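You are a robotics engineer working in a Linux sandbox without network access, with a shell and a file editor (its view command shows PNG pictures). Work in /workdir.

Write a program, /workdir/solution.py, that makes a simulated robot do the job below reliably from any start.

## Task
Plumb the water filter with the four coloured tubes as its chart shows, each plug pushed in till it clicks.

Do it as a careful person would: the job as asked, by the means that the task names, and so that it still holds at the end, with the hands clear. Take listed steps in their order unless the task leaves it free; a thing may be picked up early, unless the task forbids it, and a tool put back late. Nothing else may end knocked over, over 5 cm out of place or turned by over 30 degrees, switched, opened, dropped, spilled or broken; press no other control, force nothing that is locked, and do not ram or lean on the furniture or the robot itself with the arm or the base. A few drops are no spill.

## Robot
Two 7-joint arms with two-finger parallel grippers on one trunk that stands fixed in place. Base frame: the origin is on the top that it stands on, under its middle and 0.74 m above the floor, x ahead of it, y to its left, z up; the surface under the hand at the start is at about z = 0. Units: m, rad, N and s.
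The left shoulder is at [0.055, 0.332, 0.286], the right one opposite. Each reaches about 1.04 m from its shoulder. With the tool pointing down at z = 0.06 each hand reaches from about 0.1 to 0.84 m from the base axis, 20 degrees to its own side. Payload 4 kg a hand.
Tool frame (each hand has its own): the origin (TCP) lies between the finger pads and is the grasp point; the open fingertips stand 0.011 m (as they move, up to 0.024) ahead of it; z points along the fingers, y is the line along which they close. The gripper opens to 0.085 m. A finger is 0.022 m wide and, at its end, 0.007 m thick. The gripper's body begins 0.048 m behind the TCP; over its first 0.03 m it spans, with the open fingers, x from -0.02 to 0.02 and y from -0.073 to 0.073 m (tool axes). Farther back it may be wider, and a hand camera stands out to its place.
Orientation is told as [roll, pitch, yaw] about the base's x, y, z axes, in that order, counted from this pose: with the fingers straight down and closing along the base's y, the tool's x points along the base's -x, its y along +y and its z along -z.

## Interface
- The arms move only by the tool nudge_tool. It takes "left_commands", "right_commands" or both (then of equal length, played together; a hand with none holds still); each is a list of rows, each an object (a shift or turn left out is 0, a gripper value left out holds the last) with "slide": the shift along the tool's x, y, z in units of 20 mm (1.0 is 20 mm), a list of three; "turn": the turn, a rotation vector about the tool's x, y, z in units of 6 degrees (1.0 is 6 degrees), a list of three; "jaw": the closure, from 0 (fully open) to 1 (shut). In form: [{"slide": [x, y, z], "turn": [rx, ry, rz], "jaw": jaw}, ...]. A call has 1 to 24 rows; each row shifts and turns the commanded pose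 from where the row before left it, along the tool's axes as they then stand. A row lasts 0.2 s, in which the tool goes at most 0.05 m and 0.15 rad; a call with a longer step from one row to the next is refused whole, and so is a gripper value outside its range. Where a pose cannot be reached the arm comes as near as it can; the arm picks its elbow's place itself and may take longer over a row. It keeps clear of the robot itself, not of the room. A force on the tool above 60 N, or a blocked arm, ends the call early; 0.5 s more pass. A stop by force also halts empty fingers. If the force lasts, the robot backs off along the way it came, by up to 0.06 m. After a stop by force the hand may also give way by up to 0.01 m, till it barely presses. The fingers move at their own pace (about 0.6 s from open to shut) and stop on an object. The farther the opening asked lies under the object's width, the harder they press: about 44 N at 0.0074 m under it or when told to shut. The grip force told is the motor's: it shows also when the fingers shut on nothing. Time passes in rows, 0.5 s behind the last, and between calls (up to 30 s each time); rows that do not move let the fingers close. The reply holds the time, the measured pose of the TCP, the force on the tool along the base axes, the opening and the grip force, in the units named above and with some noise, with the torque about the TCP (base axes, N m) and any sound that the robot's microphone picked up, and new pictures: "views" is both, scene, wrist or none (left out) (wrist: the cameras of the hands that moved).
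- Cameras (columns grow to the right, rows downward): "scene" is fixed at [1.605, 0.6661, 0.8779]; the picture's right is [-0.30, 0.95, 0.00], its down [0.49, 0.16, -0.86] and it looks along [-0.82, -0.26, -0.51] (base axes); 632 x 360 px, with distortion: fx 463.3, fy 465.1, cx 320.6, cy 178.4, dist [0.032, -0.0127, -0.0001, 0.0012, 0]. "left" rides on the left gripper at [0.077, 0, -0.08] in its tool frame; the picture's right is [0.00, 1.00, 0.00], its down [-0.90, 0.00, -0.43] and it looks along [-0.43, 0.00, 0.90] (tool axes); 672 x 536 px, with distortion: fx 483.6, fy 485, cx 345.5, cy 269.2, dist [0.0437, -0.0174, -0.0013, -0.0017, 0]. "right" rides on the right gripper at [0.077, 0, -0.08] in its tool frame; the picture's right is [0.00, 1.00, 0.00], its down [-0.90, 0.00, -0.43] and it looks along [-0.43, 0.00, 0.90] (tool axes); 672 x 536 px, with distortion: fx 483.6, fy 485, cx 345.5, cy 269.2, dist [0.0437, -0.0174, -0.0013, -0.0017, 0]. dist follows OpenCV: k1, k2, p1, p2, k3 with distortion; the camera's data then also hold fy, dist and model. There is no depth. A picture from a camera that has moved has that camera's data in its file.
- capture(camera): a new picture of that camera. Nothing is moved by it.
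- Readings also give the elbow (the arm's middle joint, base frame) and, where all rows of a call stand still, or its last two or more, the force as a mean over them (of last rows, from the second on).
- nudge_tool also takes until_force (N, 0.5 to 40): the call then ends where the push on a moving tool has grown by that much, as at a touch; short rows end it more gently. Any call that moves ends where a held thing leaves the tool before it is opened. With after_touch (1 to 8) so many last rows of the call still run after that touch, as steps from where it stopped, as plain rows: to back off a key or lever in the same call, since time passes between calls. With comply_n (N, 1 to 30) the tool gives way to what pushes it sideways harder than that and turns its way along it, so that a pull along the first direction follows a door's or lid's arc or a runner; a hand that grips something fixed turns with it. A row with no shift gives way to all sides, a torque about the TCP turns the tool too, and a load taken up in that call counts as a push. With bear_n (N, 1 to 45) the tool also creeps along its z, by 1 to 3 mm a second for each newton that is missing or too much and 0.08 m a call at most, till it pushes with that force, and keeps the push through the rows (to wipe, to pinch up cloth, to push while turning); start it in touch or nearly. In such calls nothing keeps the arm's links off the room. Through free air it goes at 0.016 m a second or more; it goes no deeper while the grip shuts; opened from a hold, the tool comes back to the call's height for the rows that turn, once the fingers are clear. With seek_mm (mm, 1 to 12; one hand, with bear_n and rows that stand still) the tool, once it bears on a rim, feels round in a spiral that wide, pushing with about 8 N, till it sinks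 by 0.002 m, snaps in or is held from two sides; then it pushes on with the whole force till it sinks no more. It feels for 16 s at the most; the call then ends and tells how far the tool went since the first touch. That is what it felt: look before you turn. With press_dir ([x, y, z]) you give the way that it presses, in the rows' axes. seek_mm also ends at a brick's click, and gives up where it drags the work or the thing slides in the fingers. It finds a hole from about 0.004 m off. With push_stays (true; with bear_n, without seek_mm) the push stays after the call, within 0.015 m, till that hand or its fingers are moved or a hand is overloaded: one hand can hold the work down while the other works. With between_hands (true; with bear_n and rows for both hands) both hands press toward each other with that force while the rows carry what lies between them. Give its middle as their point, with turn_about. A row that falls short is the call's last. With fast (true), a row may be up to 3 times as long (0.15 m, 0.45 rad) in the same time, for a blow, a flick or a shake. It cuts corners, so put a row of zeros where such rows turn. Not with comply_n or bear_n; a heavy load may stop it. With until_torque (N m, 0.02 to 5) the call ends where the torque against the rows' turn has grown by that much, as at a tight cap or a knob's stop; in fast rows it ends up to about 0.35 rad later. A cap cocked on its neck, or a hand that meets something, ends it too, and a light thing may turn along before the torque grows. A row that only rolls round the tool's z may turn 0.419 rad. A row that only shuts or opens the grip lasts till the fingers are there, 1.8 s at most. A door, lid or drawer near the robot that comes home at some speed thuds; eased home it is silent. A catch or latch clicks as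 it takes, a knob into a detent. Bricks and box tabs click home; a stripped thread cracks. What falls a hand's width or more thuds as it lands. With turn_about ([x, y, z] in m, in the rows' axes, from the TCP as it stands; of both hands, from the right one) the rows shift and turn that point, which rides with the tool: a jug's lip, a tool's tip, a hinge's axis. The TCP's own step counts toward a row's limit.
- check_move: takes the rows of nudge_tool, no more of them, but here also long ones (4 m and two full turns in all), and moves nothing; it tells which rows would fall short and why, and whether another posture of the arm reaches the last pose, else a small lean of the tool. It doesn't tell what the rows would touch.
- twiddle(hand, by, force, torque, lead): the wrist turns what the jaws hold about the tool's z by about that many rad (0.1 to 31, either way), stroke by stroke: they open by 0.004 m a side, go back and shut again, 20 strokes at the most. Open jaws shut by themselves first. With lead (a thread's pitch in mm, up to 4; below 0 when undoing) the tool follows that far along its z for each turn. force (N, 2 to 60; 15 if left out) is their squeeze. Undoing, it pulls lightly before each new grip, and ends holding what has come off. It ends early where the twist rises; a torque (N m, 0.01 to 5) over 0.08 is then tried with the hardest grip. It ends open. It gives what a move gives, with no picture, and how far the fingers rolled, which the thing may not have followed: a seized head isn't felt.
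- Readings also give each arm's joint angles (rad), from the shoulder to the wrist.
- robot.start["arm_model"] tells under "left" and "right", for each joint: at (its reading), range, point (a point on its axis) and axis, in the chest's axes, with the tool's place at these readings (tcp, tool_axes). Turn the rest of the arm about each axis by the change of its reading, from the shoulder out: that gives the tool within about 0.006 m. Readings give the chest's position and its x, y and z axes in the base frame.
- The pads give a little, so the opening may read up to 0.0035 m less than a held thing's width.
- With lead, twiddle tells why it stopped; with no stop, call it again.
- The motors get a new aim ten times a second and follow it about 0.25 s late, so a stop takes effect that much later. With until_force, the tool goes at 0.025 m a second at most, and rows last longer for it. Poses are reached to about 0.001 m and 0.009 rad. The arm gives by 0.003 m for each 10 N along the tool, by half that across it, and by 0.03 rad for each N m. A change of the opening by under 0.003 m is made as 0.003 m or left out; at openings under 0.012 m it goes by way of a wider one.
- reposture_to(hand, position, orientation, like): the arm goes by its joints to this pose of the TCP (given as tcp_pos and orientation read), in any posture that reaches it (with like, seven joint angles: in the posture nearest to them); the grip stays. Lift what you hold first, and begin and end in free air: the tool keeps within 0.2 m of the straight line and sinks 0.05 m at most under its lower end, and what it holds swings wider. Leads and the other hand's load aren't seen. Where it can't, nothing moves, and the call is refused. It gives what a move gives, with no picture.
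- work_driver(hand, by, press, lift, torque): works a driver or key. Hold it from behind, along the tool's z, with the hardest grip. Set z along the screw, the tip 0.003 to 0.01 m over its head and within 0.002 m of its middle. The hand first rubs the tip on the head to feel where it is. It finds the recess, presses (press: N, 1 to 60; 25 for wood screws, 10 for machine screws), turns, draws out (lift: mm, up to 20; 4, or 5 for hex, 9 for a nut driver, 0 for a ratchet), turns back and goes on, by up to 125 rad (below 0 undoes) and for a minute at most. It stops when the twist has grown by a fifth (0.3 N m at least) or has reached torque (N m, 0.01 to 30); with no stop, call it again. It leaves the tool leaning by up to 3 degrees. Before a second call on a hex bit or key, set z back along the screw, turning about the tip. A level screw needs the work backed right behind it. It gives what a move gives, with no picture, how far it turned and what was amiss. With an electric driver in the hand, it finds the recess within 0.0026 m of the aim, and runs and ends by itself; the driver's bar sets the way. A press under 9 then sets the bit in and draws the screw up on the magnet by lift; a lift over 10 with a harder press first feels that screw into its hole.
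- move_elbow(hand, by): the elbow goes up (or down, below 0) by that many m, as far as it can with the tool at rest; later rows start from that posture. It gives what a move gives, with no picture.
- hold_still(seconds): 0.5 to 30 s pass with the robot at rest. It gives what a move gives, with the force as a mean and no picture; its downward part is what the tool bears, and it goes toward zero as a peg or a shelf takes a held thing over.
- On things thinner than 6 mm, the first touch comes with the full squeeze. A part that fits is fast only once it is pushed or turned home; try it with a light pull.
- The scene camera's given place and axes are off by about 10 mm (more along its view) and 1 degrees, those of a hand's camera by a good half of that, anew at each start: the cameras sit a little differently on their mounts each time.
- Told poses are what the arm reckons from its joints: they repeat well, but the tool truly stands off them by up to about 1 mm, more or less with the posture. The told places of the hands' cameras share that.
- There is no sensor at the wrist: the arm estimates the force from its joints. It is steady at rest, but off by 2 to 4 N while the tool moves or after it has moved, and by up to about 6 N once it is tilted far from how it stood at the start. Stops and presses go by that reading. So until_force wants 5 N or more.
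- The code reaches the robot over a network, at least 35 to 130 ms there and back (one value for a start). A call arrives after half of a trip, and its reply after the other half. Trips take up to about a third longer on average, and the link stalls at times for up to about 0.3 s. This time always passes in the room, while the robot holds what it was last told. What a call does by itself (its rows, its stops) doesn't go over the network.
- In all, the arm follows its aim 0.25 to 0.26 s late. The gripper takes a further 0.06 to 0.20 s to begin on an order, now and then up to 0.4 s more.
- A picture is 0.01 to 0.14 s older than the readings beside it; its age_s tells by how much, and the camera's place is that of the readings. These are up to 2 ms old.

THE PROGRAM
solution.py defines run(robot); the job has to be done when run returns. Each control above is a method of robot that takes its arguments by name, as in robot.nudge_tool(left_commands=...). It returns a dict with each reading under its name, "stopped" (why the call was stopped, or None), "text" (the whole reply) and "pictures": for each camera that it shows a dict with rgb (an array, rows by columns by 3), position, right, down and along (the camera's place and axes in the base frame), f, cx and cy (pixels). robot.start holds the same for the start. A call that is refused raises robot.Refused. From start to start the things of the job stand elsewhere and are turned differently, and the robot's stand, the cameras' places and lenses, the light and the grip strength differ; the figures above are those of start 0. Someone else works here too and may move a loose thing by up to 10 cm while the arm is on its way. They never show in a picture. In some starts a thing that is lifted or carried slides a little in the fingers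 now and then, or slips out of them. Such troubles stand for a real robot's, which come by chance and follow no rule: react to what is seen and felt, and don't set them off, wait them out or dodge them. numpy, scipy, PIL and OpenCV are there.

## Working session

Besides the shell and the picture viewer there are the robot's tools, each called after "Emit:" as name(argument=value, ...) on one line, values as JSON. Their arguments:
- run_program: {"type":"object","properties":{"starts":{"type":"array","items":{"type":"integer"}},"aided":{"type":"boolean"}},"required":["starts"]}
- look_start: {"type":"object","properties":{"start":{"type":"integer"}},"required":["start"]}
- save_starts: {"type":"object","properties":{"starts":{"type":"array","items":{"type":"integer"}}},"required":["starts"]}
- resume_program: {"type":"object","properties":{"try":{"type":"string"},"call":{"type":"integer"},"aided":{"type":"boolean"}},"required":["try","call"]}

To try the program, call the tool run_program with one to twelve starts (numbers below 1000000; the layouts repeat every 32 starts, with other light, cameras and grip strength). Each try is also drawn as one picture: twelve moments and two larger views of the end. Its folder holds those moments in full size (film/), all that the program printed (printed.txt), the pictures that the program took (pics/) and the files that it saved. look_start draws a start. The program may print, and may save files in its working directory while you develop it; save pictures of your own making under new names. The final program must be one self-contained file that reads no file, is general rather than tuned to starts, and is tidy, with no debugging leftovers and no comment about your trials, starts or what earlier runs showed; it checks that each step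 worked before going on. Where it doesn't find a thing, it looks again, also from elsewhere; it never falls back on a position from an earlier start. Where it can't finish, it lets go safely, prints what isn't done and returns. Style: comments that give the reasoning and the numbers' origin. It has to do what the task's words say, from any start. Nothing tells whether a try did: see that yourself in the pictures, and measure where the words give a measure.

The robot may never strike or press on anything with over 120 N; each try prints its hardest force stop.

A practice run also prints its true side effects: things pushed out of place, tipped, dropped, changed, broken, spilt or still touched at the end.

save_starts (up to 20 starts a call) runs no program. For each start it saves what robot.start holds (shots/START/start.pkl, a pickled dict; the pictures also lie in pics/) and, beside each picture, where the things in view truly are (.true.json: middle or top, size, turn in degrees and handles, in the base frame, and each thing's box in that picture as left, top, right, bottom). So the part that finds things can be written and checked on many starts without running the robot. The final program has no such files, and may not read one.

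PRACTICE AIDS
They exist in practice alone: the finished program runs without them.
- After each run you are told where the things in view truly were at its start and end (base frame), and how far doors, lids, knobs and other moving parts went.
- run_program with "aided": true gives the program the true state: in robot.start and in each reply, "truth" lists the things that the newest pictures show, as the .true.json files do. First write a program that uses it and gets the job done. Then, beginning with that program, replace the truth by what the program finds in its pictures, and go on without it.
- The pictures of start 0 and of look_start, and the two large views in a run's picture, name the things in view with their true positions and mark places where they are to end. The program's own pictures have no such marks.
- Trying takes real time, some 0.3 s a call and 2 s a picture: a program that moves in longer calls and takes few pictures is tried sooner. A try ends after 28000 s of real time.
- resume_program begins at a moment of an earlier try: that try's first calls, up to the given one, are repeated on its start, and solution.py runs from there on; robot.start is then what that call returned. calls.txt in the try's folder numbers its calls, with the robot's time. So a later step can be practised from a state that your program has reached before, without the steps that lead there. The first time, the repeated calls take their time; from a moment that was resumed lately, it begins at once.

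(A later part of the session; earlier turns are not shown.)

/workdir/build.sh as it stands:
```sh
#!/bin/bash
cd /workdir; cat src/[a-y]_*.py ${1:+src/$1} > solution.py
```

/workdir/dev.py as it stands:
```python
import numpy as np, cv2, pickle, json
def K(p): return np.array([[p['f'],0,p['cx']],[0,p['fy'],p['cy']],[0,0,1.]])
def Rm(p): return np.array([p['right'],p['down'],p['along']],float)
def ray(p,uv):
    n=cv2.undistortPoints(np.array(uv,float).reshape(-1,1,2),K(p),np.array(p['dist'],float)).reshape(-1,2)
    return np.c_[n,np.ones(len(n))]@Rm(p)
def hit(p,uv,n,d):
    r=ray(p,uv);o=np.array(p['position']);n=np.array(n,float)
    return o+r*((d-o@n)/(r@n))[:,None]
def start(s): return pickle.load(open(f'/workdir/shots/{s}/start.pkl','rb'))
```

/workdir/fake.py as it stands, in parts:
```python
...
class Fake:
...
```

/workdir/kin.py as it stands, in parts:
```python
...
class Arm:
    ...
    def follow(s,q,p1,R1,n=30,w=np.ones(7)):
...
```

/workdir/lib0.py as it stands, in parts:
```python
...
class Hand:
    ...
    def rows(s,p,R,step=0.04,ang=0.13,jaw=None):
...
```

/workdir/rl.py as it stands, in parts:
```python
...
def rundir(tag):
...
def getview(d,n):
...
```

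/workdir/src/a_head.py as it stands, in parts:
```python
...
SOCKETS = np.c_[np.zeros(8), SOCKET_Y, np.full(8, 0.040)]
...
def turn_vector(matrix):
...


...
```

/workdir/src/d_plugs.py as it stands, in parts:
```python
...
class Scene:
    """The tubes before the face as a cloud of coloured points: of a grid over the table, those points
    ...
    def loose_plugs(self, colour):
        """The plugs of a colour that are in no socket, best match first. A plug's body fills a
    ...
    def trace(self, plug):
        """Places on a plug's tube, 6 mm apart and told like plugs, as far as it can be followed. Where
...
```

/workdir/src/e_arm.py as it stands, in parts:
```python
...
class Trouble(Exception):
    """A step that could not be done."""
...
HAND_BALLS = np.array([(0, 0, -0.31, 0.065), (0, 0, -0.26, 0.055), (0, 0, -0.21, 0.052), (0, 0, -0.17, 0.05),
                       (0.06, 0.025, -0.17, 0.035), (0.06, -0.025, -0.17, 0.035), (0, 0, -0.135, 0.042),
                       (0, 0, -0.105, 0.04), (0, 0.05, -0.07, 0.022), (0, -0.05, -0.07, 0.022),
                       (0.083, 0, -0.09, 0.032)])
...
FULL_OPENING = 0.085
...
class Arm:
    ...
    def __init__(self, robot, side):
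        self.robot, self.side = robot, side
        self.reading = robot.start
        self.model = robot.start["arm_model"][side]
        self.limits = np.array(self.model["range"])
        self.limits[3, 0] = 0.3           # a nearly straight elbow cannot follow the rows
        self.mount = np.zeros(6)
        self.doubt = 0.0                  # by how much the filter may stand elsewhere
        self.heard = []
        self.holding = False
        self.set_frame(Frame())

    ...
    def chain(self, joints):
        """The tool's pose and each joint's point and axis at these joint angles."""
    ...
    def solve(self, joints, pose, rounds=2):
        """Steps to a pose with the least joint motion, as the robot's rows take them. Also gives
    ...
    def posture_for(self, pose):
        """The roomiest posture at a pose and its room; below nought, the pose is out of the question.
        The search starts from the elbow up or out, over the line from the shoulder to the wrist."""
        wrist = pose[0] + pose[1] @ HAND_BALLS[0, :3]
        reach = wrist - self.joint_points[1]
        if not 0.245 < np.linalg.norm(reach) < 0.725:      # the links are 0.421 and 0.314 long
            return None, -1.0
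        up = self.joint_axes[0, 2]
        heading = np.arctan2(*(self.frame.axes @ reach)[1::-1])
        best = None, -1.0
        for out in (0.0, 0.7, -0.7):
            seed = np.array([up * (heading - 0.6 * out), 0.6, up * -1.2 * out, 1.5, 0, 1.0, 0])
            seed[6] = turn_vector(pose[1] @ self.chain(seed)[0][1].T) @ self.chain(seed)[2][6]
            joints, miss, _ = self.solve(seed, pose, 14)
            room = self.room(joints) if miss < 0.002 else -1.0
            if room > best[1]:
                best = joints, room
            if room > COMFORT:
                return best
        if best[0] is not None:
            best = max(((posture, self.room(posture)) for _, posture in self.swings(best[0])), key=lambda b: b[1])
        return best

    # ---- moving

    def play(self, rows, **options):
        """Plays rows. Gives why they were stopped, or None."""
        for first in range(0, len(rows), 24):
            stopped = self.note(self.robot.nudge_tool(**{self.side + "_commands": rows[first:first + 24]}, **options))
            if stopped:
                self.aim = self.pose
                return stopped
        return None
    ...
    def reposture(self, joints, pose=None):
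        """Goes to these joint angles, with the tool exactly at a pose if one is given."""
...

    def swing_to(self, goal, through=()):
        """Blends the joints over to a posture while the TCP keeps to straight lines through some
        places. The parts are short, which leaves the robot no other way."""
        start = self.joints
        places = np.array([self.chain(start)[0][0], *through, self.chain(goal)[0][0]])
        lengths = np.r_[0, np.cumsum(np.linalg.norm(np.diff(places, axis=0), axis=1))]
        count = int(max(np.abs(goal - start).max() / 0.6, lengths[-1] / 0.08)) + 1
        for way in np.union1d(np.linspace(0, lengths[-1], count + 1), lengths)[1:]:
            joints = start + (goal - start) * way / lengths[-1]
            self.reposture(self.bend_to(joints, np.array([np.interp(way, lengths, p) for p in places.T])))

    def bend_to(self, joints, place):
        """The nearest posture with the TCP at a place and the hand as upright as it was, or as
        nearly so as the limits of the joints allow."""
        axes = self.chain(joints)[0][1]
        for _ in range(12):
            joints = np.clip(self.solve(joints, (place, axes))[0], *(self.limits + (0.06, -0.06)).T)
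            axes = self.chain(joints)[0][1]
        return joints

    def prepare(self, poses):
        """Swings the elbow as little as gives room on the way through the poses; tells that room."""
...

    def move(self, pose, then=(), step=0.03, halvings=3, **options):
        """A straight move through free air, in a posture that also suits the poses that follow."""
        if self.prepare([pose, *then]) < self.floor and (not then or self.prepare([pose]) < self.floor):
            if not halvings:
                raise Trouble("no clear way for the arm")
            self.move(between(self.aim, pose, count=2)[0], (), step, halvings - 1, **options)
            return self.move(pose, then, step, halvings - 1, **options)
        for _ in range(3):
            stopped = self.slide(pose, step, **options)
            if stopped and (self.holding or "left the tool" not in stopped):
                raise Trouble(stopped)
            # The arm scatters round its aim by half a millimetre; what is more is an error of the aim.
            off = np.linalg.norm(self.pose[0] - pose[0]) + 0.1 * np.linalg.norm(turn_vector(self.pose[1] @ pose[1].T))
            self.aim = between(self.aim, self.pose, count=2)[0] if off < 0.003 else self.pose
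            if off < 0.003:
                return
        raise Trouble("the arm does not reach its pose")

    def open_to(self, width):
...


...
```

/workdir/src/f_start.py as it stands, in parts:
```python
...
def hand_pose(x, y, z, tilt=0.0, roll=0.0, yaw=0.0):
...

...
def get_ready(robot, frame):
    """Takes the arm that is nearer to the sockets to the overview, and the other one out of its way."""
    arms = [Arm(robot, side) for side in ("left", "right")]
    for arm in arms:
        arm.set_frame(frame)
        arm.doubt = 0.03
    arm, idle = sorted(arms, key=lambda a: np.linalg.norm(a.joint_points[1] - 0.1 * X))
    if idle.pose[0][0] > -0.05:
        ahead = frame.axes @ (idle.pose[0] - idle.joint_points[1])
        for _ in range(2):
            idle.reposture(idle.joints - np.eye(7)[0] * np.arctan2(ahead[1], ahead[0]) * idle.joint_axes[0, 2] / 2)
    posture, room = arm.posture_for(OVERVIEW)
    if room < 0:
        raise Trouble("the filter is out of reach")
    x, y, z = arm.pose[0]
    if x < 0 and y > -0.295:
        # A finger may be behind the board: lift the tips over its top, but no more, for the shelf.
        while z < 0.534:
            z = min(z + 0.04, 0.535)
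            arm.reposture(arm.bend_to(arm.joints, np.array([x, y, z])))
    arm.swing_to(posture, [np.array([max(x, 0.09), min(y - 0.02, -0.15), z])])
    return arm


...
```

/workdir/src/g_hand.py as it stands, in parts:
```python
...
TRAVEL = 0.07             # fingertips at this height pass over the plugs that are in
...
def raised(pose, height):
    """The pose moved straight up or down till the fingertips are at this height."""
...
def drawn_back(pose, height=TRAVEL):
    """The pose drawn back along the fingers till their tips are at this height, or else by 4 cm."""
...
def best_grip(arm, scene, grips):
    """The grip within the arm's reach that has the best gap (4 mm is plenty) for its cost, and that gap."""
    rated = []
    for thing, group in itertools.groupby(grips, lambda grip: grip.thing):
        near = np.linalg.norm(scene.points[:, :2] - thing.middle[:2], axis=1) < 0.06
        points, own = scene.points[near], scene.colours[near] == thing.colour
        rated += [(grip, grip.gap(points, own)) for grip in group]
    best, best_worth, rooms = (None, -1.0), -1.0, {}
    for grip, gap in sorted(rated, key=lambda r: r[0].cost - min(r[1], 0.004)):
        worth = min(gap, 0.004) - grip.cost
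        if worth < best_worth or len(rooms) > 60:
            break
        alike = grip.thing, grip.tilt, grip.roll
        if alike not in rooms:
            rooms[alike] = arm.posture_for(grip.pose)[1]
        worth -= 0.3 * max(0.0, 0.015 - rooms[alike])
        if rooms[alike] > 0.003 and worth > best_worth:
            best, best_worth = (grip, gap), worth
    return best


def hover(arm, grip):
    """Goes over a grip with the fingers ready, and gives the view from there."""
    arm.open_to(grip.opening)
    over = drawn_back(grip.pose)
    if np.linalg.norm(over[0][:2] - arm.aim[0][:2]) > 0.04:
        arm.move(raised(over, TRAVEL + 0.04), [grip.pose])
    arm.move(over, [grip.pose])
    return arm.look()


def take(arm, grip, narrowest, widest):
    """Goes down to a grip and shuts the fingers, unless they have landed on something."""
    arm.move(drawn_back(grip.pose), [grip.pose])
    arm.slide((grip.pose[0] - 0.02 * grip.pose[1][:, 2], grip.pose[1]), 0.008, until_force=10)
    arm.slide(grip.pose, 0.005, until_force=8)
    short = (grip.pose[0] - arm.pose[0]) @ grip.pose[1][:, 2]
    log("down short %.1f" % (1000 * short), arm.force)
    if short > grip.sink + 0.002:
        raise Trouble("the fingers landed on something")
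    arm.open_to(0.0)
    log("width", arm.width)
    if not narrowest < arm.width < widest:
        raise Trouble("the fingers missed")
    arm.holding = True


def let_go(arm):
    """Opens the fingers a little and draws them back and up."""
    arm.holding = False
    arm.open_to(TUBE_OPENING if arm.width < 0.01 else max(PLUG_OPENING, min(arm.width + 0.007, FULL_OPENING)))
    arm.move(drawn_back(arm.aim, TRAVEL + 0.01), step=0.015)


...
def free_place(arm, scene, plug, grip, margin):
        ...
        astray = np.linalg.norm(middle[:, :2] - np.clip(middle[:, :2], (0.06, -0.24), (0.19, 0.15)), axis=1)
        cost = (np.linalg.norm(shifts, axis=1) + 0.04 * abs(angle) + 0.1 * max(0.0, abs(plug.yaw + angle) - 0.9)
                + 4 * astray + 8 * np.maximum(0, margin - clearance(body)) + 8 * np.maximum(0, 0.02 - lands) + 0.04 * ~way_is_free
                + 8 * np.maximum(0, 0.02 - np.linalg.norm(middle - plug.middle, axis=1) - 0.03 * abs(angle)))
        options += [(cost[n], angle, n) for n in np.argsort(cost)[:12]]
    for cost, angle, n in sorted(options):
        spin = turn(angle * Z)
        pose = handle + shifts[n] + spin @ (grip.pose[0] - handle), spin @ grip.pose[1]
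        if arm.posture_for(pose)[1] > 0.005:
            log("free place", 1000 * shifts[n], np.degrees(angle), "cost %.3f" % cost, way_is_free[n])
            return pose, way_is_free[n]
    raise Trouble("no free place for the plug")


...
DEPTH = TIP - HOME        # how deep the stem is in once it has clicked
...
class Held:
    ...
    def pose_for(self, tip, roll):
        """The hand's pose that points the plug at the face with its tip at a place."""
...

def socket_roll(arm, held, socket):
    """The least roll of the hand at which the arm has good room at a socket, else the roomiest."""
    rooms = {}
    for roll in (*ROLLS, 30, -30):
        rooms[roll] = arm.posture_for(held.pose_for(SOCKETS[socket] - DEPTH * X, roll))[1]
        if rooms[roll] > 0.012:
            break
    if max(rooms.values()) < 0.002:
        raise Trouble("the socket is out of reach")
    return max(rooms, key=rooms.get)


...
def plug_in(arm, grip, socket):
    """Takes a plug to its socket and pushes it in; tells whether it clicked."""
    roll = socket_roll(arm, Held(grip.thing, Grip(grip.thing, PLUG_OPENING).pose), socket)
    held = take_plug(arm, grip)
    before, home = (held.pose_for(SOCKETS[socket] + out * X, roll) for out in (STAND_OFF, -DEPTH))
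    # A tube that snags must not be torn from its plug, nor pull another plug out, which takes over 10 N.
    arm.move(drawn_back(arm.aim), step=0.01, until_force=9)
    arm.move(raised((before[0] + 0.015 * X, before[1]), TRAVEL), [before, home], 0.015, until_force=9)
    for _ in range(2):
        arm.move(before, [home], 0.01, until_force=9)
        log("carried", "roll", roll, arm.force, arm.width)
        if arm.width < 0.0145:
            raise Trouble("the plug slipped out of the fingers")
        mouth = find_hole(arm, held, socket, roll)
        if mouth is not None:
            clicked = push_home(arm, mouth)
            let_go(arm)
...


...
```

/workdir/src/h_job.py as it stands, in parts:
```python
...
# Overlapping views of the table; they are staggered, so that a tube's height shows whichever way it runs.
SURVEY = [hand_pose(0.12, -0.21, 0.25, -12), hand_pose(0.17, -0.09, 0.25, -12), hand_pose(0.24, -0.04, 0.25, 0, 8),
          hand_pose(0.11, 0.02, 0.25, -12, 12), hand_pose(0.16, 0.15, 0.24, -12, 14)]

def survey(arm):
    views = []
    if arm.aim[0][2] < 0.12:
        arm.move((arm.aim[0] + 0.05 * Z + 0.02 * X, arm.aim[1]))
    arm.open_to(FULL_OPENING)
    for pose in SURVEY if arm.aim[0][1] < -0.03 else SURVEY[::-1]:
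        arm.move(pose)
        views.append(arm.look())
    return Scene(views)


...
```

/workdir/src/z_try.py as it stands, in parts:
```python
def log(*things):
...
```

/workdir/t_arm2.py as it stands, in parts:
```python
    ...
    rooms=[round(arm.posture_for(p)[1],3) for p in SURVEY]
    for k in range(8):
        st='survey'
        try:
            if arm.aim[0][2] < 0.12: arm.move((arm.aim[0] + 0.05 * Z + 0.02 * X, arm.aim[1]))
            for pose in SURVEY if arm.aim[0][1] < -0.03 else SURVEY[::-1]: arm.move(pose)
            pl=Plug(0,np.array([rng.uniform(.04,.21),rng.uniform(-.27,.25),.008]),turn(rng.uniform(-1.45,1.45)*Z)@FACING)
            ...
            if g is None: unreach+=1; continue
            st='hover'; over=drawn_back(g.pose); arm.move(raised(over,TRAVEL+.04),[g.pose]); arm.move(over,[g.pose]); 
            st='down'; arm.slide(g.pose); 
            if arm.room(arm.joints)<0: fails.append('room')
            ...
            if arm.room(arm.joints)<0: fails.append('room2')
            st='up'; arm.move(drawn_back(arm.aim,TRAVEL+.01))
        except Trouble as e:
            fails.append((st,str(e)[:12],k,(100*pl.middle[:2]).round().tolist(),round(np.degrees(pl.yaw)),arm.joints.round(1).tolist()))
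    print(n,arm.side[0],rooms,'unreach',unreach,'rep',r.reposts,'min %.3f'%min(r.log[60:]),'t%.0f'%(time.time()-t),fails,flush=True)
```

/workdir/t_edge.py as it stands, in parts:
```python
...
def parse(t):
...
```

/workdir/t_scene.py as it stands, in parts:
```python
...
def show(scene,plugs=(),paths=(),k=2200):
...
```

```bash
cd /workdir && python - <<'E'
p='/workdir/src/g_hand.py'; s=open(p).read()
s=s.replace('''    over = drawn_back(grip.pose)
    if np.linalg.norm(over[0][:2] - arm.aim[0][:2]) > 0.04:
        arm.move(raised(over, TRAVEL + 0.04), [grip.pose])
    arm.move(over, [grip.pose])
''','''    arm.move(drawn_back(grip.pose), [grip.pose])
''')
s=s.replace("rooms[alike] = arm.posture_for(grip.pose)[1]","rooms[alike] = arm.room_at(grip.pose, drawn_back(grip.pose))")
s=s.replace('''        rooms[roll] = arm.posture_for(held.pose_for(SOCKETS[socket] - DEPTH * X, roll))[1]
''','''        home = held.pose_for(SOCKETS[socket] - DEPTH * X, roll)
        rooms[roll] = arm.room_at(home, over_socket(home))
''')
s=s.replace('''def socket_roll(''','''def over_socket(home):
    return raised((home[0] + 0.045 * X, home[1]), TRAVEL)


def socket_roll(''')
s=s.replace("arm.move(raised((before[0] + 0.015 * X, before[1]), TRAVEL), [before, home]","arm.move(over_socket(home), [before, home]")
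s=s.replace("if arm.posture_for(pose)[1] > 0.005:","if arm.room_at(pose, drawn_back(pose)) > 0.005:")
s=s.replace("arm.move(drawn_back(arm.aim, TRAVEL + 0.01), step=0.015)","arm.move(drawn_back(arm.aim), step=0.015)")
open(p,'w').write(s)
p='/workdir/src/e_arm.py'; s=open(p).read()
s=s.replace('''    # ---- moving
''','''    def room_at(self, *poses):
        return min(self.posture_for(pose)[1] for pose in poses)

    # ---- moving
''')
open(p,'w').write(s)
p='/workdir/src/h_job.py'; s=open(p).read()
s=s.replace("hand_pose(0.16, 0.15, 0.24, -12, 14)","hand_pose(0.15, 0.13, 0.23, -12, 17)").replace("hand_pose(0.24, -0.04, 0.25, 0, 8)","hand_pose(0.23, -0.05, 0.24, 0, 10)")
s=s.replace('''    if arm.aim[0][2] < 0.12:
        arm.move((arm.aim[0] + 0.05 * Z + 0.02 * X, arm.aim[1]))
    arm.open_to(FULL_OPENING)
    for pose in SURVEY if arm.aim[0][1] < -0.03 else SURVEY[::-1]:
        arm.move(pose)
''','''    for pose in SURVEY if arm.aim[0][1] < -0.03 else SURVEY[::-1]:
        arm.move(pose)
        if not views:
            arm.open_to(FULL_OPENING)
''')
open(p,'w').write(s)
p='/workdir/t_arm2.py'; s=open(p).read()
s=s.replace("            if arm.aim[0][2] < 0.12: arm.move((arm.aim[0] + 0.05 * Z + 0.02 * X, arm.aim[1]))\n","").replace("arm.move(raised(over,TRAVEL+.04),[g.pose]); ","").replace("raised((before[0] + 0.015 * X, before[1]), TRAVEL)","over_socket(home)").replace(",TRAVEL+.01",""). replace("for k in range(8):","for k in list(range(8))*3:").replace("print(n,arm.side[0],rooms,","if fails: print(n,arm.side[0],min(rooms),")
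open(p,'w').write(s)
E
(python t_arm2.py 1 0 1 2 3 4 5 6 7 8 9 10 11 12 13 14 15 > l0.txt 2>&1 & python t_arm2.py 2 16 17 18 19 20 21 22 23 24 25 26 27 28 29 30 31 > l1.txt 2>&1; wait); cat l0.txt l1.txt | sed 's/np.float64//g' | cut -c1-400
```

```text
8 r 0.075 unreach 2 rep 150 min -0.007 t13 [('hover', 'no clear way', 5, [14.0, -1.0], -77, [2.3, -0.4, 3.0, 2.1, 0.2, 0.4, -2.9]), 'room']
9 l 0.043 unreach 6 rep 30 min 0.007 t7 [('carry', 'no clear way', 3, [20.0, -4.0], 38, [0.3, 1.3, 1.1, 0.4, -0.9, 1.9, 0.2])]
12 r 0.075 unreach 3 rep 118 min -0.007 t12 ['room']
14 r 0.075 unreach 1 rep 141 min -0.005 t17 [('hover', 'no clear way', 3, [15.0, 25.0], 17, [-1.0, 1.5, -2.1, 0.7, 1.7, 1.8, -1.8]), 'room']
16 r 0.075 unreach 2 rep 164 min 0.001 t17 [('carry', 'no clear way', 5, [15.0, 23.0], 30, [-0.9, 1.5, -1.7, 0.3, 1.4, 1.8, -1.3]), ('carry', 'no clear way', 1, [12.0, 20.0], 56, [-0.9, 1.5, -1.9, 0.5, 1.5, 1.9, -1.0])]
21 r 0.075 unreach 0 rep 35 min 0.004 t12 [('carry', 'no clear way', 2, [17.0, 19.0], 70, [-1.0, 1.5, -1.9, 0.4, 1.5, 1.9, -0.5]), ('survey', 'no clear way', 3, [17.0, 19.0], 70, [-1.0, 1.5, -1.9, 0.4, 1.5, 1.9, -0.5]), ('survey', 'no clear way', 4, [17.0, 19.0], 70, [-1.0, 1.5, -1.9, 0.4, 1.5, 1.9, -0.5]), ('survey', 'no clear way', 5, [17.0, 19.0], 70, [-1.0, 1.5, -1.9, 0.4, 1.5, 1.9, -0.5]), ('
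25 r 0.075 unreach 1 rep 88 min 0.003 t13 [('carry', 'no clear way', 7, [14.0, 24.0], 24, [-1.0, 1.4, -1.4, 0.4, 1.0, 1.7, -1.4]), ('survey', 'no clear way', 0, [14.0, 24.0], 24, [-1.0, 1.4, -1.4, 0.4, 1.0, 1.7, -1.4]), ('survey', 'no clear way', 1, [14.0, 24.0], 24, [-1.0, 1.4, -1.4, 0.4, 1.0, 1.7, -1.4]), ('survey', 'no clear way', 2, [14.0, 24.0], 24, [-1.0, 1.4, -1.4, 0.4, 1.0, 1.7, -1.4]), ('
29 r 0.075 unreach 0 rep 128 min 0.004 t14 [('carry', 'no clear way', 4, [6.0, 21.0], 24, [-1.0, 1.4, -1.4, 0.6, 1.0, 1.6, -1.6])]
```

```bash
cd /workdir && python - <<'E'
p='/workdir/src/e_arm.py'; s=open(p).read()
old=s[s.index("    def swing_to("):s.index("    def bend_to")]
s=s.replace(old,'''    def blend(self, goal, through=()):
        """Postures that blend the joints over to a goal while the TCP keeps to straight lines through
        some places. They lie close together, which leaves the robot no other way."""
        start = self.joints
        places = np.array([self.chain(start)[0][0], *through, self.chain(goal)[0][0]])
        lengths = np.cumsum(np.r_[0, np.linalg.norm(np.diff(places, axis=0), axis=1) + 1e-6])
        count = int(max(np.abs(goal - start).max() / 0.6, lengths[-1] / 0.08)) + 1
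        return [self.bend_to(start + (goal - start) * way / lengths[-1], np.array([np.interp(way, lengths, p) for p in places.T]))
                for way in np.union1d(np.linspace(0, lengths[-1], count + 1), lengths)[1:]]

    def change_posture(self, pose):
        """Goes to a pose by the joints, into the posture that suits it best; tells whether there was room."""
        goal, room = self.posture_for(pose)
        postures = self.blend(goal) if room > 0 else []
        if not postures or min(self.room(joints) for joints in postures) < self.floor - 0.008:
            return False
        for joints in postures[:-1]:
            self.reposture(joints)
        self.reposture(goal, pose)
        return True

''')
old=s[s.index("    def move(self"):s.index("        for _ in range(3):\n            stopped")]
s=s.replace(old,'''    def move(self, pose, then=(), step=0.03, **options):
        """A straight move through free air, in a posture that also suits the poses that follow."""
        if self.prepare([pose, *then]) < self.floor and (not then or self.prepare([pose]) < self.floor):
            if not self.change_posture(pose):
                raise Trouble("no clear way for the arm")
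''')
s=s.replace('''            seed = np.array([up * (heading - 0.6 * out), 0.6, up * -1.2 * out, 1.5, 0, 1.0, 0])
            seed[6] = turn_vector(pose[1] @ self.chain(seed)[0][1].T) @ self.chain(seed)[2][6]
''','''            seed = np.array([up * (heading - 0.6 * out), 0.6, up * -1.2 * out, 1.5, 0, 1.0, self.wrist_middle])
            seed[6] += turn_vector(pose[1] @ self.chain(seed)[0][1].T) @ self.chain(seed)[2][6]
''')
s=s.replace('''        self.heard = []
''','''        self.wrist_middle = 0.0           # the last joint stays within half a turn of this, so as to wind up no tube
        self.heard = []
''')
open(p,'w').write(s)
p='/workdir/src/f_start.py'; s=open(p).read()
s=s.replace('''    arm.swing_to(posture, [np.array([max(x, 0.09), min(y - 0.02, -0.15), z])])
''','''    for joints in arm.blend(posture, [np.array([max(x, 0.09), min(y - 0.02, -0.15), z])]):
        arm.reposture(joints)
    arm.wrist_middle = arm.posture_for(hand_pose(0.1, 0.0, 0.1, 20))[0][6]
''')
open(p,'w').write(s)
p='/workdir/src/h_job.py'; s=open(p).read()
s=s.replace('''        if not views:
            arm.open_to(FULL_OPENING)
''','''        if not views:
            arm.open_to(FULL_OPENING)
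            # Swings of the elbow add up to awkward postures; up here there is room to undo them.
            if np.abs(arm.posture_for(pose)[0] - arm.joints).max() > 0.8:
                arm.change_posture(pose)
''')
open(p,'w').write(s)
p='/workdir/t_arm2.py'; s=open(p).read()
s=s.replace("else SURVEY[::-1]: arm.move(pose)\n","""else SURVEY[::-1]:
                arm.move(pose)
                if any(pose is p for p in (SURVEY[0],SURVEY[-1])) and np.abs(arm.posture_for(pose)[0] - arm.joints).max() > 0.8: arm.change_posture(pose) or fails.append('nochange')
""").replace("st='down'; arm.slide","st='down'; arm.move(over,[g.pose]); arm.slide")
open(p,'w').write(s)
E
(python t_arm2.py 1 0 1 2 3 4 5 6 7 8 9 10 11 12 13 14 15 > l0.txt 2>&1 & python t_arm2.py 2 16 17 18 19 20 21 22 23 24 25 26 27 28 29 30 31 > l1.txt 2>&1; wait); cat l0.txt l1.txt | sed 's/np.float64//g' | cut -c1-400
```

```text
2 l 0.005 unreach 3 rep 179 min 0.006 t12 ['nochange', 'nochange', 'nochange', 'nochange', 'nochange', 'nochange', 'nochange', 'nochange', 'nochange', 'nochange', 'nochange', 'nochange', 'nochange', 'nochange', 'nochange', 'nochange', 'nochange', 'nochange', 'nochange', 'nochange', 'nochange', 'nochange', 'nochange', 'nochange']
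```

```bash
cd /workdir && cat > t_a3.py <<'E'
from fake import *
import fake; fake.log=lambda *a:0
for n in (2,30,0,8):
    r=Fake(n); r.st['text']=''; r.st['stopped']=None
    arm=get_ready(r,r.frame); arm.doubt=0; print(n,arm.joint_points[1],arm.wrist_middle)
    for p in SURVEY+SURVEY[::-1][1:]:
        arm.move(p); q,room=arm.posture_for(p); print('  ',arm.joints,round(arm.room(arm.joints),3),q,round(room,3))
E
python t_a3.py
```

```text
2 [-0.244 -0.414  0.286] 1.4805218326936858
   [ 0.251  0.194  0.097  1.86  -0.177  0.925  0.724] 0.041 [ 0.106  0.199 -0.077  1.855 -0.131  0.92   0.677] 0.039
   [ 0.111  0.446  0.132  1.494 -0.235  1.068  0.889] 0.064 [-0.027  0.45  -0.077  1.488 -0.124  1.053  0.799] 0.057
   [ 0.667  0.816  1.046  1.169 -0.595  1.353  1.031] 0.106 [0.231 0.661 0.072 1.145 0.104 1.238 0.58 ] 0.03
   [ 0.476  0.58   1.004  1.546 -0.692  1.057  1.474] 0.07 [-0.155  0.443 -0.026  1.52  -0.039  0.887  0.961] 0.046
   [ 0.276  0.799  0.933  1.228 -0.796  1.08   1.473] 0.025 [-0.46   0.75  -0.591  1.189  0.514  0.969  0.667] 0.005
   [ 0.478  0.581  1.006  1.546 -0.694  1.058  1.476] 0.071 [-0.155  0.443 -0.026  1.52  -0.039  0.887  0.961] 0.046
   [ 0.666  0.816  1.046  1.169 -0.594  1.352  1.03 ] 0.106 [0.231 0.661 0.072 1.145 0.104 1.238 0.58 ] 0.03
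   [ 0.623  0.579  0.989  1.514 -0.699  1.245  1.262] 0.1 [-0.027  0.45  -0.077  1.488 -0.124  1.053  0.799] 0.057
   [ 1.05   0.308  1.132  1.883 -0.509  1.033  1.074] 0.077 [ 0.106  0.199 -0.077  1.855 -0.131  0.92   0.677] 0.039
30 [-0.25  -0.438  0.286] 1.4137071972037192
   [ 0.198  0.239  0.087  1.799 -0.185  0.947  0.767] 0.047 [ 0.064  0.244 -0.08   1.795 -0.131  0.94   0.715] 0.044
   [ 0.07   0.496  0.115  1.409 -0.232  1.104  0.904] 0.068 [-0.048  0.501 -0.075  1.404 -0.124  1.09   0.82 ] 0.063
   [ 0.596  0.858  1.036  1.069 -0.621  1.396  1.036] 0.115 [0.199 0.713 0.07  1.046 0.098 1.281 0.614] 0.039
   [ 0.413  0.632  0.988  1.456 -0.722  1.102  1.481] 0.068 [-0.172  0.496 -0.026  1.431 -0.043  0.923  0.979] 0.043
   [ 0.219  0.853  0.928  1.111 -0.815  1.132  1.45 ] 0.03 [ 0.343  1.131  1.6    1.117 -1.402  1.495  1.624] 0.057
   [ 0.415  0.633  0.99   1.456 -0.724  1.103  1.482] 0.068 [-0.172  0.496 -0.026  1.431 -0.043  0.923  0.979] 0.043
   [ 0.596  0.858  1.035  1.069 -0.62   1.396  1.036] 0.115 [0.199 0.713 0.07  1.046 0.098 1.281 0.614] 0.039
   [ 0.554  0.628  0.972  1.43  -0.725  1.289  1.275] 0.1 [-0.048  0.501 -0.075  1.404 -0.124  1.09   0.82 ] 0.063
   [ 0.947  0.364  1.102  1.823 -0.559  1.076  1.145] 0.08 [ 0.064  0.244 -0.08   1.795 -0.131  0.94   0.715] 0.044
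0 [-0.222 -0.414  0.286] 1.5422911080499389
   [ 0.242  0.147  0.111  1.919 -0.18   0.916  0.751] 0.04 [ 0.074  0.152 -0.081  1.914 -0.141  0.911  0.709] 0.038
   [ 0.105  0.402  0.154  1.564 -0.246  1.048  0.927] 0.063 [-0.058  0.407 -0.083  1.557 -0.131  1.031  0.829] 0.056
   [ 0.727  0.812  1.16   1.267 -0.654  1.343  1.117] 0.111 [0.219 0.608 0.072 1.242 0.108 1.193 0.588] 0.035
   [ 0.526  0.581  1.12   1.609 -0.752  1.076  1.569] 0.075 [-0.193  0.405 -0.034  1.581 -0.049  0.865  0.997] 0.05
   [ 0.311  0.793  1.028  1.306 -0.87   1.091  1.567] 0.039 [ 0.421  1.066  1.578  1.31  -1.332  1.441  1.741] 0.059
   [ 0.526  0.582  1.122  1.609 -0.753  1.077  1.57 ] 0.075 [-0.193  0.405 -0.034  1.581 -0.049  0.865  0.997] 0.05
   [ 0.727  0.811  1.158  1.267 -0.652  1.342  1.115] 0.111 [0.219 0.608 0.072 1.242 0.108 1.193 0.588] 0.035
   [ 0.686  0.578  1.115  1.586 -0.742  1.262  1.347] 0.104 [-0.058  0.407 -0.083  1.557 -0.131  1.031  0.829] 0.056
   [ 1.19   0.307  1.329  1.945 -0.539  1.047  1.15 ] 0.08 [ 0.074  0.152 -0.081  1.914 -0.141  0.911  0.709] 0.038
8 [ 0.216 -0.425  0.286] -1.3715137282928511
   [-0.776  0.019 -0.624  2.067  0.193  1.191 -2.289] 0.086 [-0.092 -0.003  0.062  2.085  0.182  1.19  -2.281] 0.086
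   [-0.888  0.229 -0.508  1.849  0.327  1.194 -2.107] 0.134 [-0.395  0.189  0.089  1.865  0.2    1.158 -1.961] 0.134
   [-1.733  1.015 -1.928  1.942  1.083  1.58  -2.689] 0.084 [-0.842  0.132 -0.018  1.967 -0.006  0.869 -1.529] 0.134
   [-1.157  0.893 -1.581  1.651  1.155  1.668 -2.853] 0.043 [-0.261  0.339  0.147  1.682  0.263  1.026 -2.107] 0.075
   [-1.173  1.001 -1.493  1.472  1.356  1.6   -2.657] 0.092 [-0.411  0.509  0.16   1.504  0.249  0.912 -1.976] 0.109
   [-1.157  0.897 -1.585  1.651  1.158  1.673 -2.856] 0.042 [-0.261  0.339  0.147  1.682  0.263  1.026 -2.107] 0.075
   [-1.739  1.002 -1.916  1.942  1.075  1.564 -2.679] 0.086 [-0.842  0.132 -0.018  1.967 -0.006  0.869 -1.529] 0.134
   [-1.391  0.848 -1.719  1.836  0.902  1.704 -2.83 ] 0.049 [-0.395  0.189  0.089  1.865  0.2    1.158 -1.961] 0.134
   [-1.434  0.449 -1.691  2.056  0.55   1.387 -2.839] 0.046 [-0.092 -0.003  0.062  2.085  0.182  1.19  -2.281] 0.086
```

```bash
cd /workdir && python - <<'E'
p='/workdir/src/h_job.py'; s=open(p).read()
s=s.replace('''            # Swings of the elbow add up to awkward postures; up here there is room to undo them.
            if np.abs(arm.posture_for(pose)[0] - arm.joints).max() > 0.8:
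                arm.change_posture(pose)
''','')
open(p,'w').write(s)
p='/workdir/t_arm2.py'; s=open(p).read()
s=s.replace("                if any(pose is p","                if 0 and any(pose is p").replace("*3:","*5:")
open(p,'w').write(s)
E
cat > t_a3.py <<'E'
from fake import *
import fake; fake.log=lambda *a:0
r=Fake(2); r.st['text']=''; r.st['stopped']=None
arm=get_ready(r,r.frame); arm.doubt=0; pose=SURVEY[-1]; self=arm
wrist = pose[0] + pose[1] @ HAND_BALLS[0, :3]; reach = wrist - self.joint_points[1]; up = self.joint_axes[0, 2]; heading = np.arctan2(*(self.frame.axes @ reach)[1::-1])
for out in (0.0, 0.7, -0.7):
    seed = np.array([up * (heading - 0.6 * out), 0.6, up * -1.2 * out, 1.5, 0, 1.0, self.wrist_middle])
    seed[6] += turn_vector(pose[1] @ self.chain(seed)[0][1].T) @ self.chain(seed)[2][6]
    joints, miss, _ = self.solve(seed, pose, 14); print(seed,joints,miss,arm.room(joints))
print(arm.limits.T)
E
python t_a3.py
(python t_arm2.py 3 0 1 2 3 4 5 6 7 8 9 10 11 12 13 14 15 > l0.txt 2>&1 & python t_arm2.py 4 16 17 18 19 20 21 22 23 24 25 26 27 28 29 30 31 > l1.txt 2>&1; wait); cat l0.txt l1.txt | sed 's/np.float64//g' | cut -c1-400
```

```text
[-0.159  0.6    0.     1.5    0.     1.     0.981] [-0.169  0.674  0.003  1.205 -0.009  0.902  0.993] 2.387624894196368e-16 -0.016023172675531147
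[0.261 0.6   0.84  1.5   0.    1.    1.174] [ 0.096  0.704  0.52   1.219 -0.448  0.955  1.273] 4.20934145542537e-16 -0.0012469624879697383
[-0.579  0.6   -0.84   1.5    0.     1.     0.805] [-0.417  0.729 -0.494  1.191  0.427  0.948  0.719] 2.3055512673781017e-16 0.0013400532828804074
[[-3.054 -2.199 -3.054  0.3   -3.054 -2.042 -3.054]
 [ 3.054  2.199  3.054  2.531  3.054  2.042  3.054]]
10 r 0.075 unreach 4 rep 166 min -0.005 t24 [('hover', 'no clear way', 7, [10.0, -25.0], -83, [-1.3, 0.5, -1.6, 2.0, 0.6, 1.4, -2.9]), 'room']
14 r 0.075 unreach 3 rep 216 min 0.005 t25 [('hover', 'no clear way', 4, [6.0, -25.0], -71, [-1.3, 0.4, -1.6, 2.0, 0.5, 1.4, -2.9])]
16 r 0.075 unreach 4 rep 201 min 0.004 t24 [('hover', 'no clear way', 4, [12.0, 23.0], 67, [1.0, 1.0, 2.2, 2.1, -0.6, 1.6, -1.1])]
21 r 0.075 unreach 2 rep 214 min -0.007 t24 ['room2']
```

```bash
cd /workdir && python - <<'E'
p='/workdir/src/e_arm.py'; s=open(p).read()
s=s.replace("for out in (0.0, 0.7, -0.7):","for out in (0.0, 0.7, -0.7, 1.3, -1.3):").replace("heading - 0.6 * out), 0.6, up * -1.2 * out, 1.5, 0, 1.0,","heading - 0.6 * out), 0.6 + 0.3 * out ** 2, up * -1.2 * out, 1.5, 0, 1.0,")
open(p,'w').write(s)
E
python t_a3.py | head -1; python t_arm2.py 3 2 30 28; ./build.sh z_try.py; python -c "
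import ast;ast.parse(open('solution.py').read())"; python -m pyflakes solution.py 2>&1 | head
```

```text
[-0.159  0.6    0.     1.5    0.     1.     0.978] [-0.17   0.674  0.003  1.205 -0.009  0.902  0.993] 2.5739461938222585e-16 -0.016022762728207872
python3.13: No module named pyflakes
```

Emit:
run_program(starts=[8,19])

```text
start 8: the program ran to its end; ended at 586 s after 407 calls; force stops 0; side effects: none; picture: runs/018_start8/film.png
truly, at the start (base frame, m): red tube middle [0.401, -0.7, 0.004]; red tube plug middle [0.438, -0.586, 0.008], turned -37.0 degrees; red tube plug middle [0.501, -0.634, 0.008], turned -37.0 degrees; yellow tube middle [0.173, -0.486, 0.004]; yellow tube plug middle [0.271, -0.419, 0.008], turned -75.0 degrees; yellow tube plug middle [0.292, -0.496, 0.008], turned -75.0 degrees; green tube middle [0.583, -0.789, 0.004]; green tube plug middle [0.566, -0.67, 0.008], turned -11.0 degrees; green tube plug middle [0.644, -0.686, 0.008], turned -11.0 degrees; blue tube middle [0.344, -0.544, 0.004]; blue tube plug middle [0.37, -0.427, 0.008], turned -32.0 degrees; blue tube plug middle [0.438, -0.47, 0.008], turned -32.0 degrees
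truly, at the end (base frame, m): red tube middle [0.343, -0.479, 0.023]; red tube plug middle [0.35, -0.339, 0.04], turned -45.0 degrees; red tube plug middle [0.483, -0.473, 0.04], turned -45.0 degrees; yellow tube middle [0.384, -0.524, 0.025]; yellow tube plug middle [0.398, -0.388, 0.04], turned -44.0 degrees; yellow tube plug middle [0.52, -0.509, 0.04], turned -45.0 degrees; green tube middle [0.426, -0.565, 0.026]; green tube plug middle [0.435, -0.425, 0.04], turned -44.0 degrees; green tube plug middle [0.568, -0.557, 0.04], turned -46.0 degrees; blue tube middle [0.551, -0.698, 0.023]; blue tube plug middle [0.604, -0.595, 0.04], turned -45.0 degrees; blue tube plug middle [0.653, -0.643, 0.04], turned -46.0 degrees
home 8

start 19: the program ran to its end; ended at 709 s after 508 calls; force stops 0; side effects: none; picture: runs/018_start19/film.png
truly, at the start (base frame, m): red tube middle [0.716, 0.377, 0.004]; red tube plug middle [0.606, 0.423, 0.008], turned 47.0 degrees; red tube plug middle [0.66, 0.483, 0.008], turned 48.0 degrees; yellow tube middle [0.498, 0.183, 0.004]; yellow tube plug middle [0.387, 0.228, 0.008], turned 48.0 degrees; yellow tube plug middle [0.44, 0.287, 0.008], turned 48.0 degrees; green tube middle [0.732, 0.396, 0.006]; green tube plug middle [0.631, 0.464, 0.008], turned 37.0 degrees; green tube plug middle [0.698, 0.508, 0.008], turned 38.0 degrees; blue tube middle [0.628, 0.298, 0.004]; blue tube plug middle [0.516, 0.339, 0.008], turned 51.0 degrees; blue tube plug middle [0.566, 0.401, 0.008], turned 51.0 degrees
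truly, at the end (base frame, m): red tube middle [0.516, 0.309, 0.022]; red tube plug middle [0.375, 0.314, 0.04], turned 45.0 degrees; red tube plug middle [0.508, 0.448, 0.04], turned 45.0 degrees; yellow tube middle [0.56, 0.348, 0.029]; yellow tube plug middle [0.423, 0.363, 0.04], turned 46.0 degrees; yellow tube plug middle [0.545, 0.484, 0.04], turned 44.0 degrees; green tube middle [0.601, 0.392, 0.025]; green tube plug middle [0.46, 0.4, 0.04], turned 45.0 degrees; green tube plug middle [0.593, 0.533, 0.04], turned 45.0 degrees; blue tube middle [0.732, 0.516, 0.023]; blue tube plug middle [0.63, 0.569, 0.04], turned 44.0 degrees; blue tube plug middle [0.679, 0.618, 0.04], turned 45.0 degrees
home 8
```

```bash
cd /workdir && cat > brief.sh <<'E'
#!/bin/bash
# brief.sh rundir-tag [pattern to drop]
grep -v '^   \.' $(ls -d runs/*$1 | tail -1)/log.txt | grep -Ev "^(rims|CAL|overview|  loose|width|carried|closer|survey gap|${2:-zzz})" | sed 's/np.int64//g' | cut -c1-${W:-170}
E
chmod +x brief.sh; grep CAL runs/018_start8/log.txt | tail -1; ./brief.sh 018_start19 before
```

```text
CAL 0.50546 -0.48493 3.9268 -0.00407 -0.0001 0.00167 -0.00205 -0.00068 0.01574 0.216
=== t 55.6 filled set() home set() [0, 0, 0, 0]
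next <b 86.3 -17.8 6.6 yaw 5.2 pitch -1.1 m1.00> 7
grip roll 0 sink 3.4 gap 4.2
down short -0.1 [1.34, -0.64, 2.8]
touch depth 9.2 [-9.16, 0.33, 0.35] [-1.49, -1.2, 1.8]
push ['heard: snap'] ahead 27.2 [16.97, 1.24, 6.1]
=== t 114.0 filled {7} home {7} [0, 0, 0, 0]
next <b 121.6 0.3 9.9 yaw 62.9 pitch -1.6 m0.98> 6
FREE gap -1.9
tube grip <b 166.5 80.9 11.2 yaw 53.3 pitch 4.3 m0.00> 0 0 gap 3.3
free place [0.0, -80.0, 0.0] -14.999999999999998 cost 0.130 False
down short -0.5 [0.14, -0.28, 0.4]
=== t 155.7 filled {7} home {7} [0, 0, 0, 1]
next <b 29.6 143.9 8.6 yaw -6.6 pitch 1.8 m1.00> 6
grip roll 0 sink 3.4 gap 3.3
down short -0.1 [1.27, -0.43, 2.7]
touch depth 10.6 [-10.58, -0.18, -0.03] [5.94, -0.58, -0.8]
push ['heard: snap'] ahead 21.2 [17.19, 1.45, 5.6]
=== t 202.7 filled {6, 7} home {6, 7} [0, 0, 0, 0]
next <y 77.7 -187.7 8.1 yaw 3.3 pitch 0.8 m0.99> 4
grip roll 0 sink 3.4 gap 4.1
down short -0.3 [1.13, -0.28, 2.9]
touch depth 9.1 [-9.13, -0.45, -0.13] [-1.7, -1.55, 2.1]
push ['heard: snap'] ahead 22.8 [17.18, -2.22, 7.5]
=== t 253.3 filled {4, 6, 7} home {4, 6, 7} [0, 0, 0, 0]
next <y 107.1 -158.4 7.0 yaw 53.7 pitch 4.0 m0.99> 1
grip roll 7 sink 1.0 gap 3.6
down short -0.4 [0.85, 0.56, 2.5]
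touch depth 10.7 [-10.75, -0.17, -0.38] [5.16, -0.36, 0.3]
push ['heard: snap'] ahead 16.0 [17.39, -1.16, 1.9]
=== t 296.0 filled {1, 4, 6, 7} home {1, 4, 6, 7} [0, 0, 0, 0]
next <r 98.7 27.1 7.3 yaw 2.1 pitch -0.5 m0.99> 0
FREE gap -5.8
tube grip <r 137.5 28.2 6.9 yaw 1.0 pitch 3.9 m0.00> 0 0 gap 4.7
free place [80.0, -20.0, 0.0] -14.999999999999998 cost 0.093 True
down short 0.4 [0.21, 0.07, 0.6]
=== t 335.1 filled {1, 4, 6, 7} home {1, 4, 6, 7} [1, 0, 0, 0]
next <r 133.3 17.9 8.3 yaw 4.9 pitch 0.9 m0.99> 0
grip roll 0 sink 3.4 gap 0.6
down short 0.0 [1.41, -0.0, 1.5]
touch depth 10.2 [-10.17, -0.1, 0.28] [6.36, -0.86, 0.1]
push ['heard: snap'] ahead 17.4 [17.11, -3.71, 7.7]
=== t 391.6 filled {0, 1, 4, 6, 7} home {0, 1, 4, 6, 7} [0, 0, 0, 0]
next <r 114.0 29.6 8.3 yaw -59.6 pitch 0.9 m0.97> 3
FREE gap -3.1
tube grip <r 194.2 -100.0 4.6 yaw -60.5 pitch -0.7 m0.00> 0 0 gap 4.3
free place [0.0, 0.0, 0.0] 29.999999999999996 cost 0.021 True
down short -0.1 [-0.71, 1.13, 1.5]
=== t 428.6 filled {0, 1, 4, 6, 7} home {0, 1, 4, 6, 7} [1, 0, 0, 0]
next <r 107.1 17.4 7.0 yaw -60.6 pitch -1.9 m0.93> 3
FREE gap -10.8
tube grip <r 184.3 -100.8 4.8 yaw -46.5 pitch 0.7 m0.00> 0 0 gap 4.4
free place [10.0, 0.0, 0.0] 29.999999999999996 cost 0.031 True
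down short -0.0 [0.78, 0.63, 1.0]
=== t 461.5 filled {0, 1, 4, 6, 7} home {0, 1, 4, 6, 7} [2, 0, 0, 0]
next <r 106.2 -17.2 6.6 yaw -56.6 pitch -2.1 m0.94> 3
FREE gap -10.8
tube grip <r 147.8 -79.5 5.7 yaw -54.8 pitch 0.7 m0.00> 0 12 gap 4.5
free place [-10.0, 0.0, 0.0] 45.0 cost 0.041 True
down short -0.2 [0.99, 0.71, 0.1]
=== t 496.4 filled {0, 1, 4, 6, 7} home {0, 1, 4, 6, 7} [3, 0, 0, 0]
next <g 29.3 22.0 7.0 yaw -31.2 pitch 0.5 m1.00> 2
FREE gap -10.7
tube grip <g 87.4 -14.6 5.5 yaw -34.6 pitch 1.7 m0.00> 0 0 gap 4.8
free place [30.0, 50.0, 0.0] 0.0 cost 0.098 False
down short -0.0 [1.13, 0.71, 1.7]
=== t 532.7 filled {0, 1, 4, 6, 7} home {0, 1, 4, 6, 7} [3, 0, 1, 0]
next <g 79.4 84.9 10.9 yaw -58.8 pitch -9.0 m1.00> 2
grip roll -7 sink 6.1 gap 3.7
down short -0.3 [0.57, 0.56, 0.7]
touch depth 7.0 [-7.04, -0.42, 0.33] [-1.06, -0.07, 1.7]
push ['heard: snap'] ahead 20.0 [16.4, -2.01, 3.0]
=== t 581.8 filled {0, 1, 2, 4, 6, 7} home {0, 1, 2, 4, 6, 7} [3, 0, 0, 0]
next <g 134.7 120.6 6.4 yaw -54.3 pitch -0.3 m1.00> 5
grip roll 0 sink 3.4 gap 1.4
down short 7.9 [1.49, 0.49, 2.8]
TROUBLE the fingers landed on something
=== t 605.6 filled {0, 1, 2, 4, 6, 7} home {0, 1, 2, 4, 6, 7} [3, 0, 1, 0]
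next <g 72.8 80.5 -13.2 yaw -43.7 pitch -1.0 m0.95> 5
TROUBLE the plug has been moved
=== t 624.3 filled {0, 1, 2, 4, 6, 7} home {0, 1, 2, 4, 6, 7} [3, 0, 2, 0]
next <g 77.3 76.7 7.2 yaw -42.7 pitch -0.6 m1.00> 5
grip roll 0 sink 3.4 gap 3.9
down short -0.1 [1.7, 0.7, 2.8]
touch depth 10.1 [-10.11, -0.28, -0.23] [3.68, 1.12, 1.1]
push ['heard: snap'] ahead 21.8 [18.74, -0.1, 5.9]
=== t 667.4 filled {0, 1, 2, 4, 5, 6, 7} home {0, 1, 2, 4, 5, 6, 7} [3, 0, 0, 0]
next <r 75.7 -46.8 7.3 yaw -42.1 pitch -2.8 m1.00> 3
grip roll 0 sink 3.4 gap 3.9
down short -0.1 [1.34, -0.07, 1.4]
touch depth 10.7 [-10.72, -0.22, -0.39] [5.45, 1.19, 1.1]
push ['heard: snap'] ahead 17.9 [16.48, 0.61, 8.1]
=== t 708.7 filled {0, 1, 2, 3, 4, 5, 6, 7} home {0, 1, 2, 3, 4, 5, 6, 7} [0, 0, 0, 0]
RESULT [0, 1, 2, 3, 4, 5, 6, 7]
```

```bash
cd /workdir && cat > rounds.py <<'E'
# python rounds.py tag t1 t2 ... : cloud and photos of the rounds that begin at these times
from t_scene import *
def rounds(d):
    out=[]; ls=[]
    for l in open(d+'/log.txt'):
        if 'LOOK' in l:
            ls.append(int(l.split()[1]))
            if out: out[-1][2].append(ls[-1])
        if l.startswith('==='):
            if out: del out[-1][2][-len(SURVEY):]
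            out.append((float(l.split()[2]),ls[-len(SURVEY):],[]))
    return out
def photo(v,h,flip=True):
    im=(255*(v.rgb/255.)**0.8).astype(np.uint8)[::-1,::-1]
    return cv2.resize(im,(h*672//536,h),interpolation=cv2.INTER_AREA)
if __name__=='__main__':
    d=rundir(sys.argv[1]); R=rounds(d); rows=[]
    for t in sys.argv[2:]:
        _,ns,after=min(R,key=lambda r:abs(r[0]-float(t))); vs=[getview(d,n) for n in ns]
        sc=Scene(vs); pl=[p for c in range(4) for p in sc.loose_plugs(c)]
        im=show(sc,pl,[sc.trace(p) for p in pl if p.match>0.8],1250)[:370,110:930]
        ps=[photo(vs[2],370)]+[photo(getview(d,n),370) for n in after[:1]]; ps+=[ps[0]*0]*(2-len(ps))
        rows.append(np.hstack([im]+ps)); print(t,ns,after,len(sc.points))
    Image.fromarray(np.vstack(rows)).save('v/a.png')
E
python rounds.py 018_start19 114 296 391 428
```

```text
114 [67, 69, 71, 73, 75] [80, 83] 33766
296 [194, 196, 198, 200, 202] [205, 210] 34749
391 [258, 260, 264, 266, 268] [271, 274] 39827
428 [287, 289, 292, 294, 296] [299, 302] 39653
```

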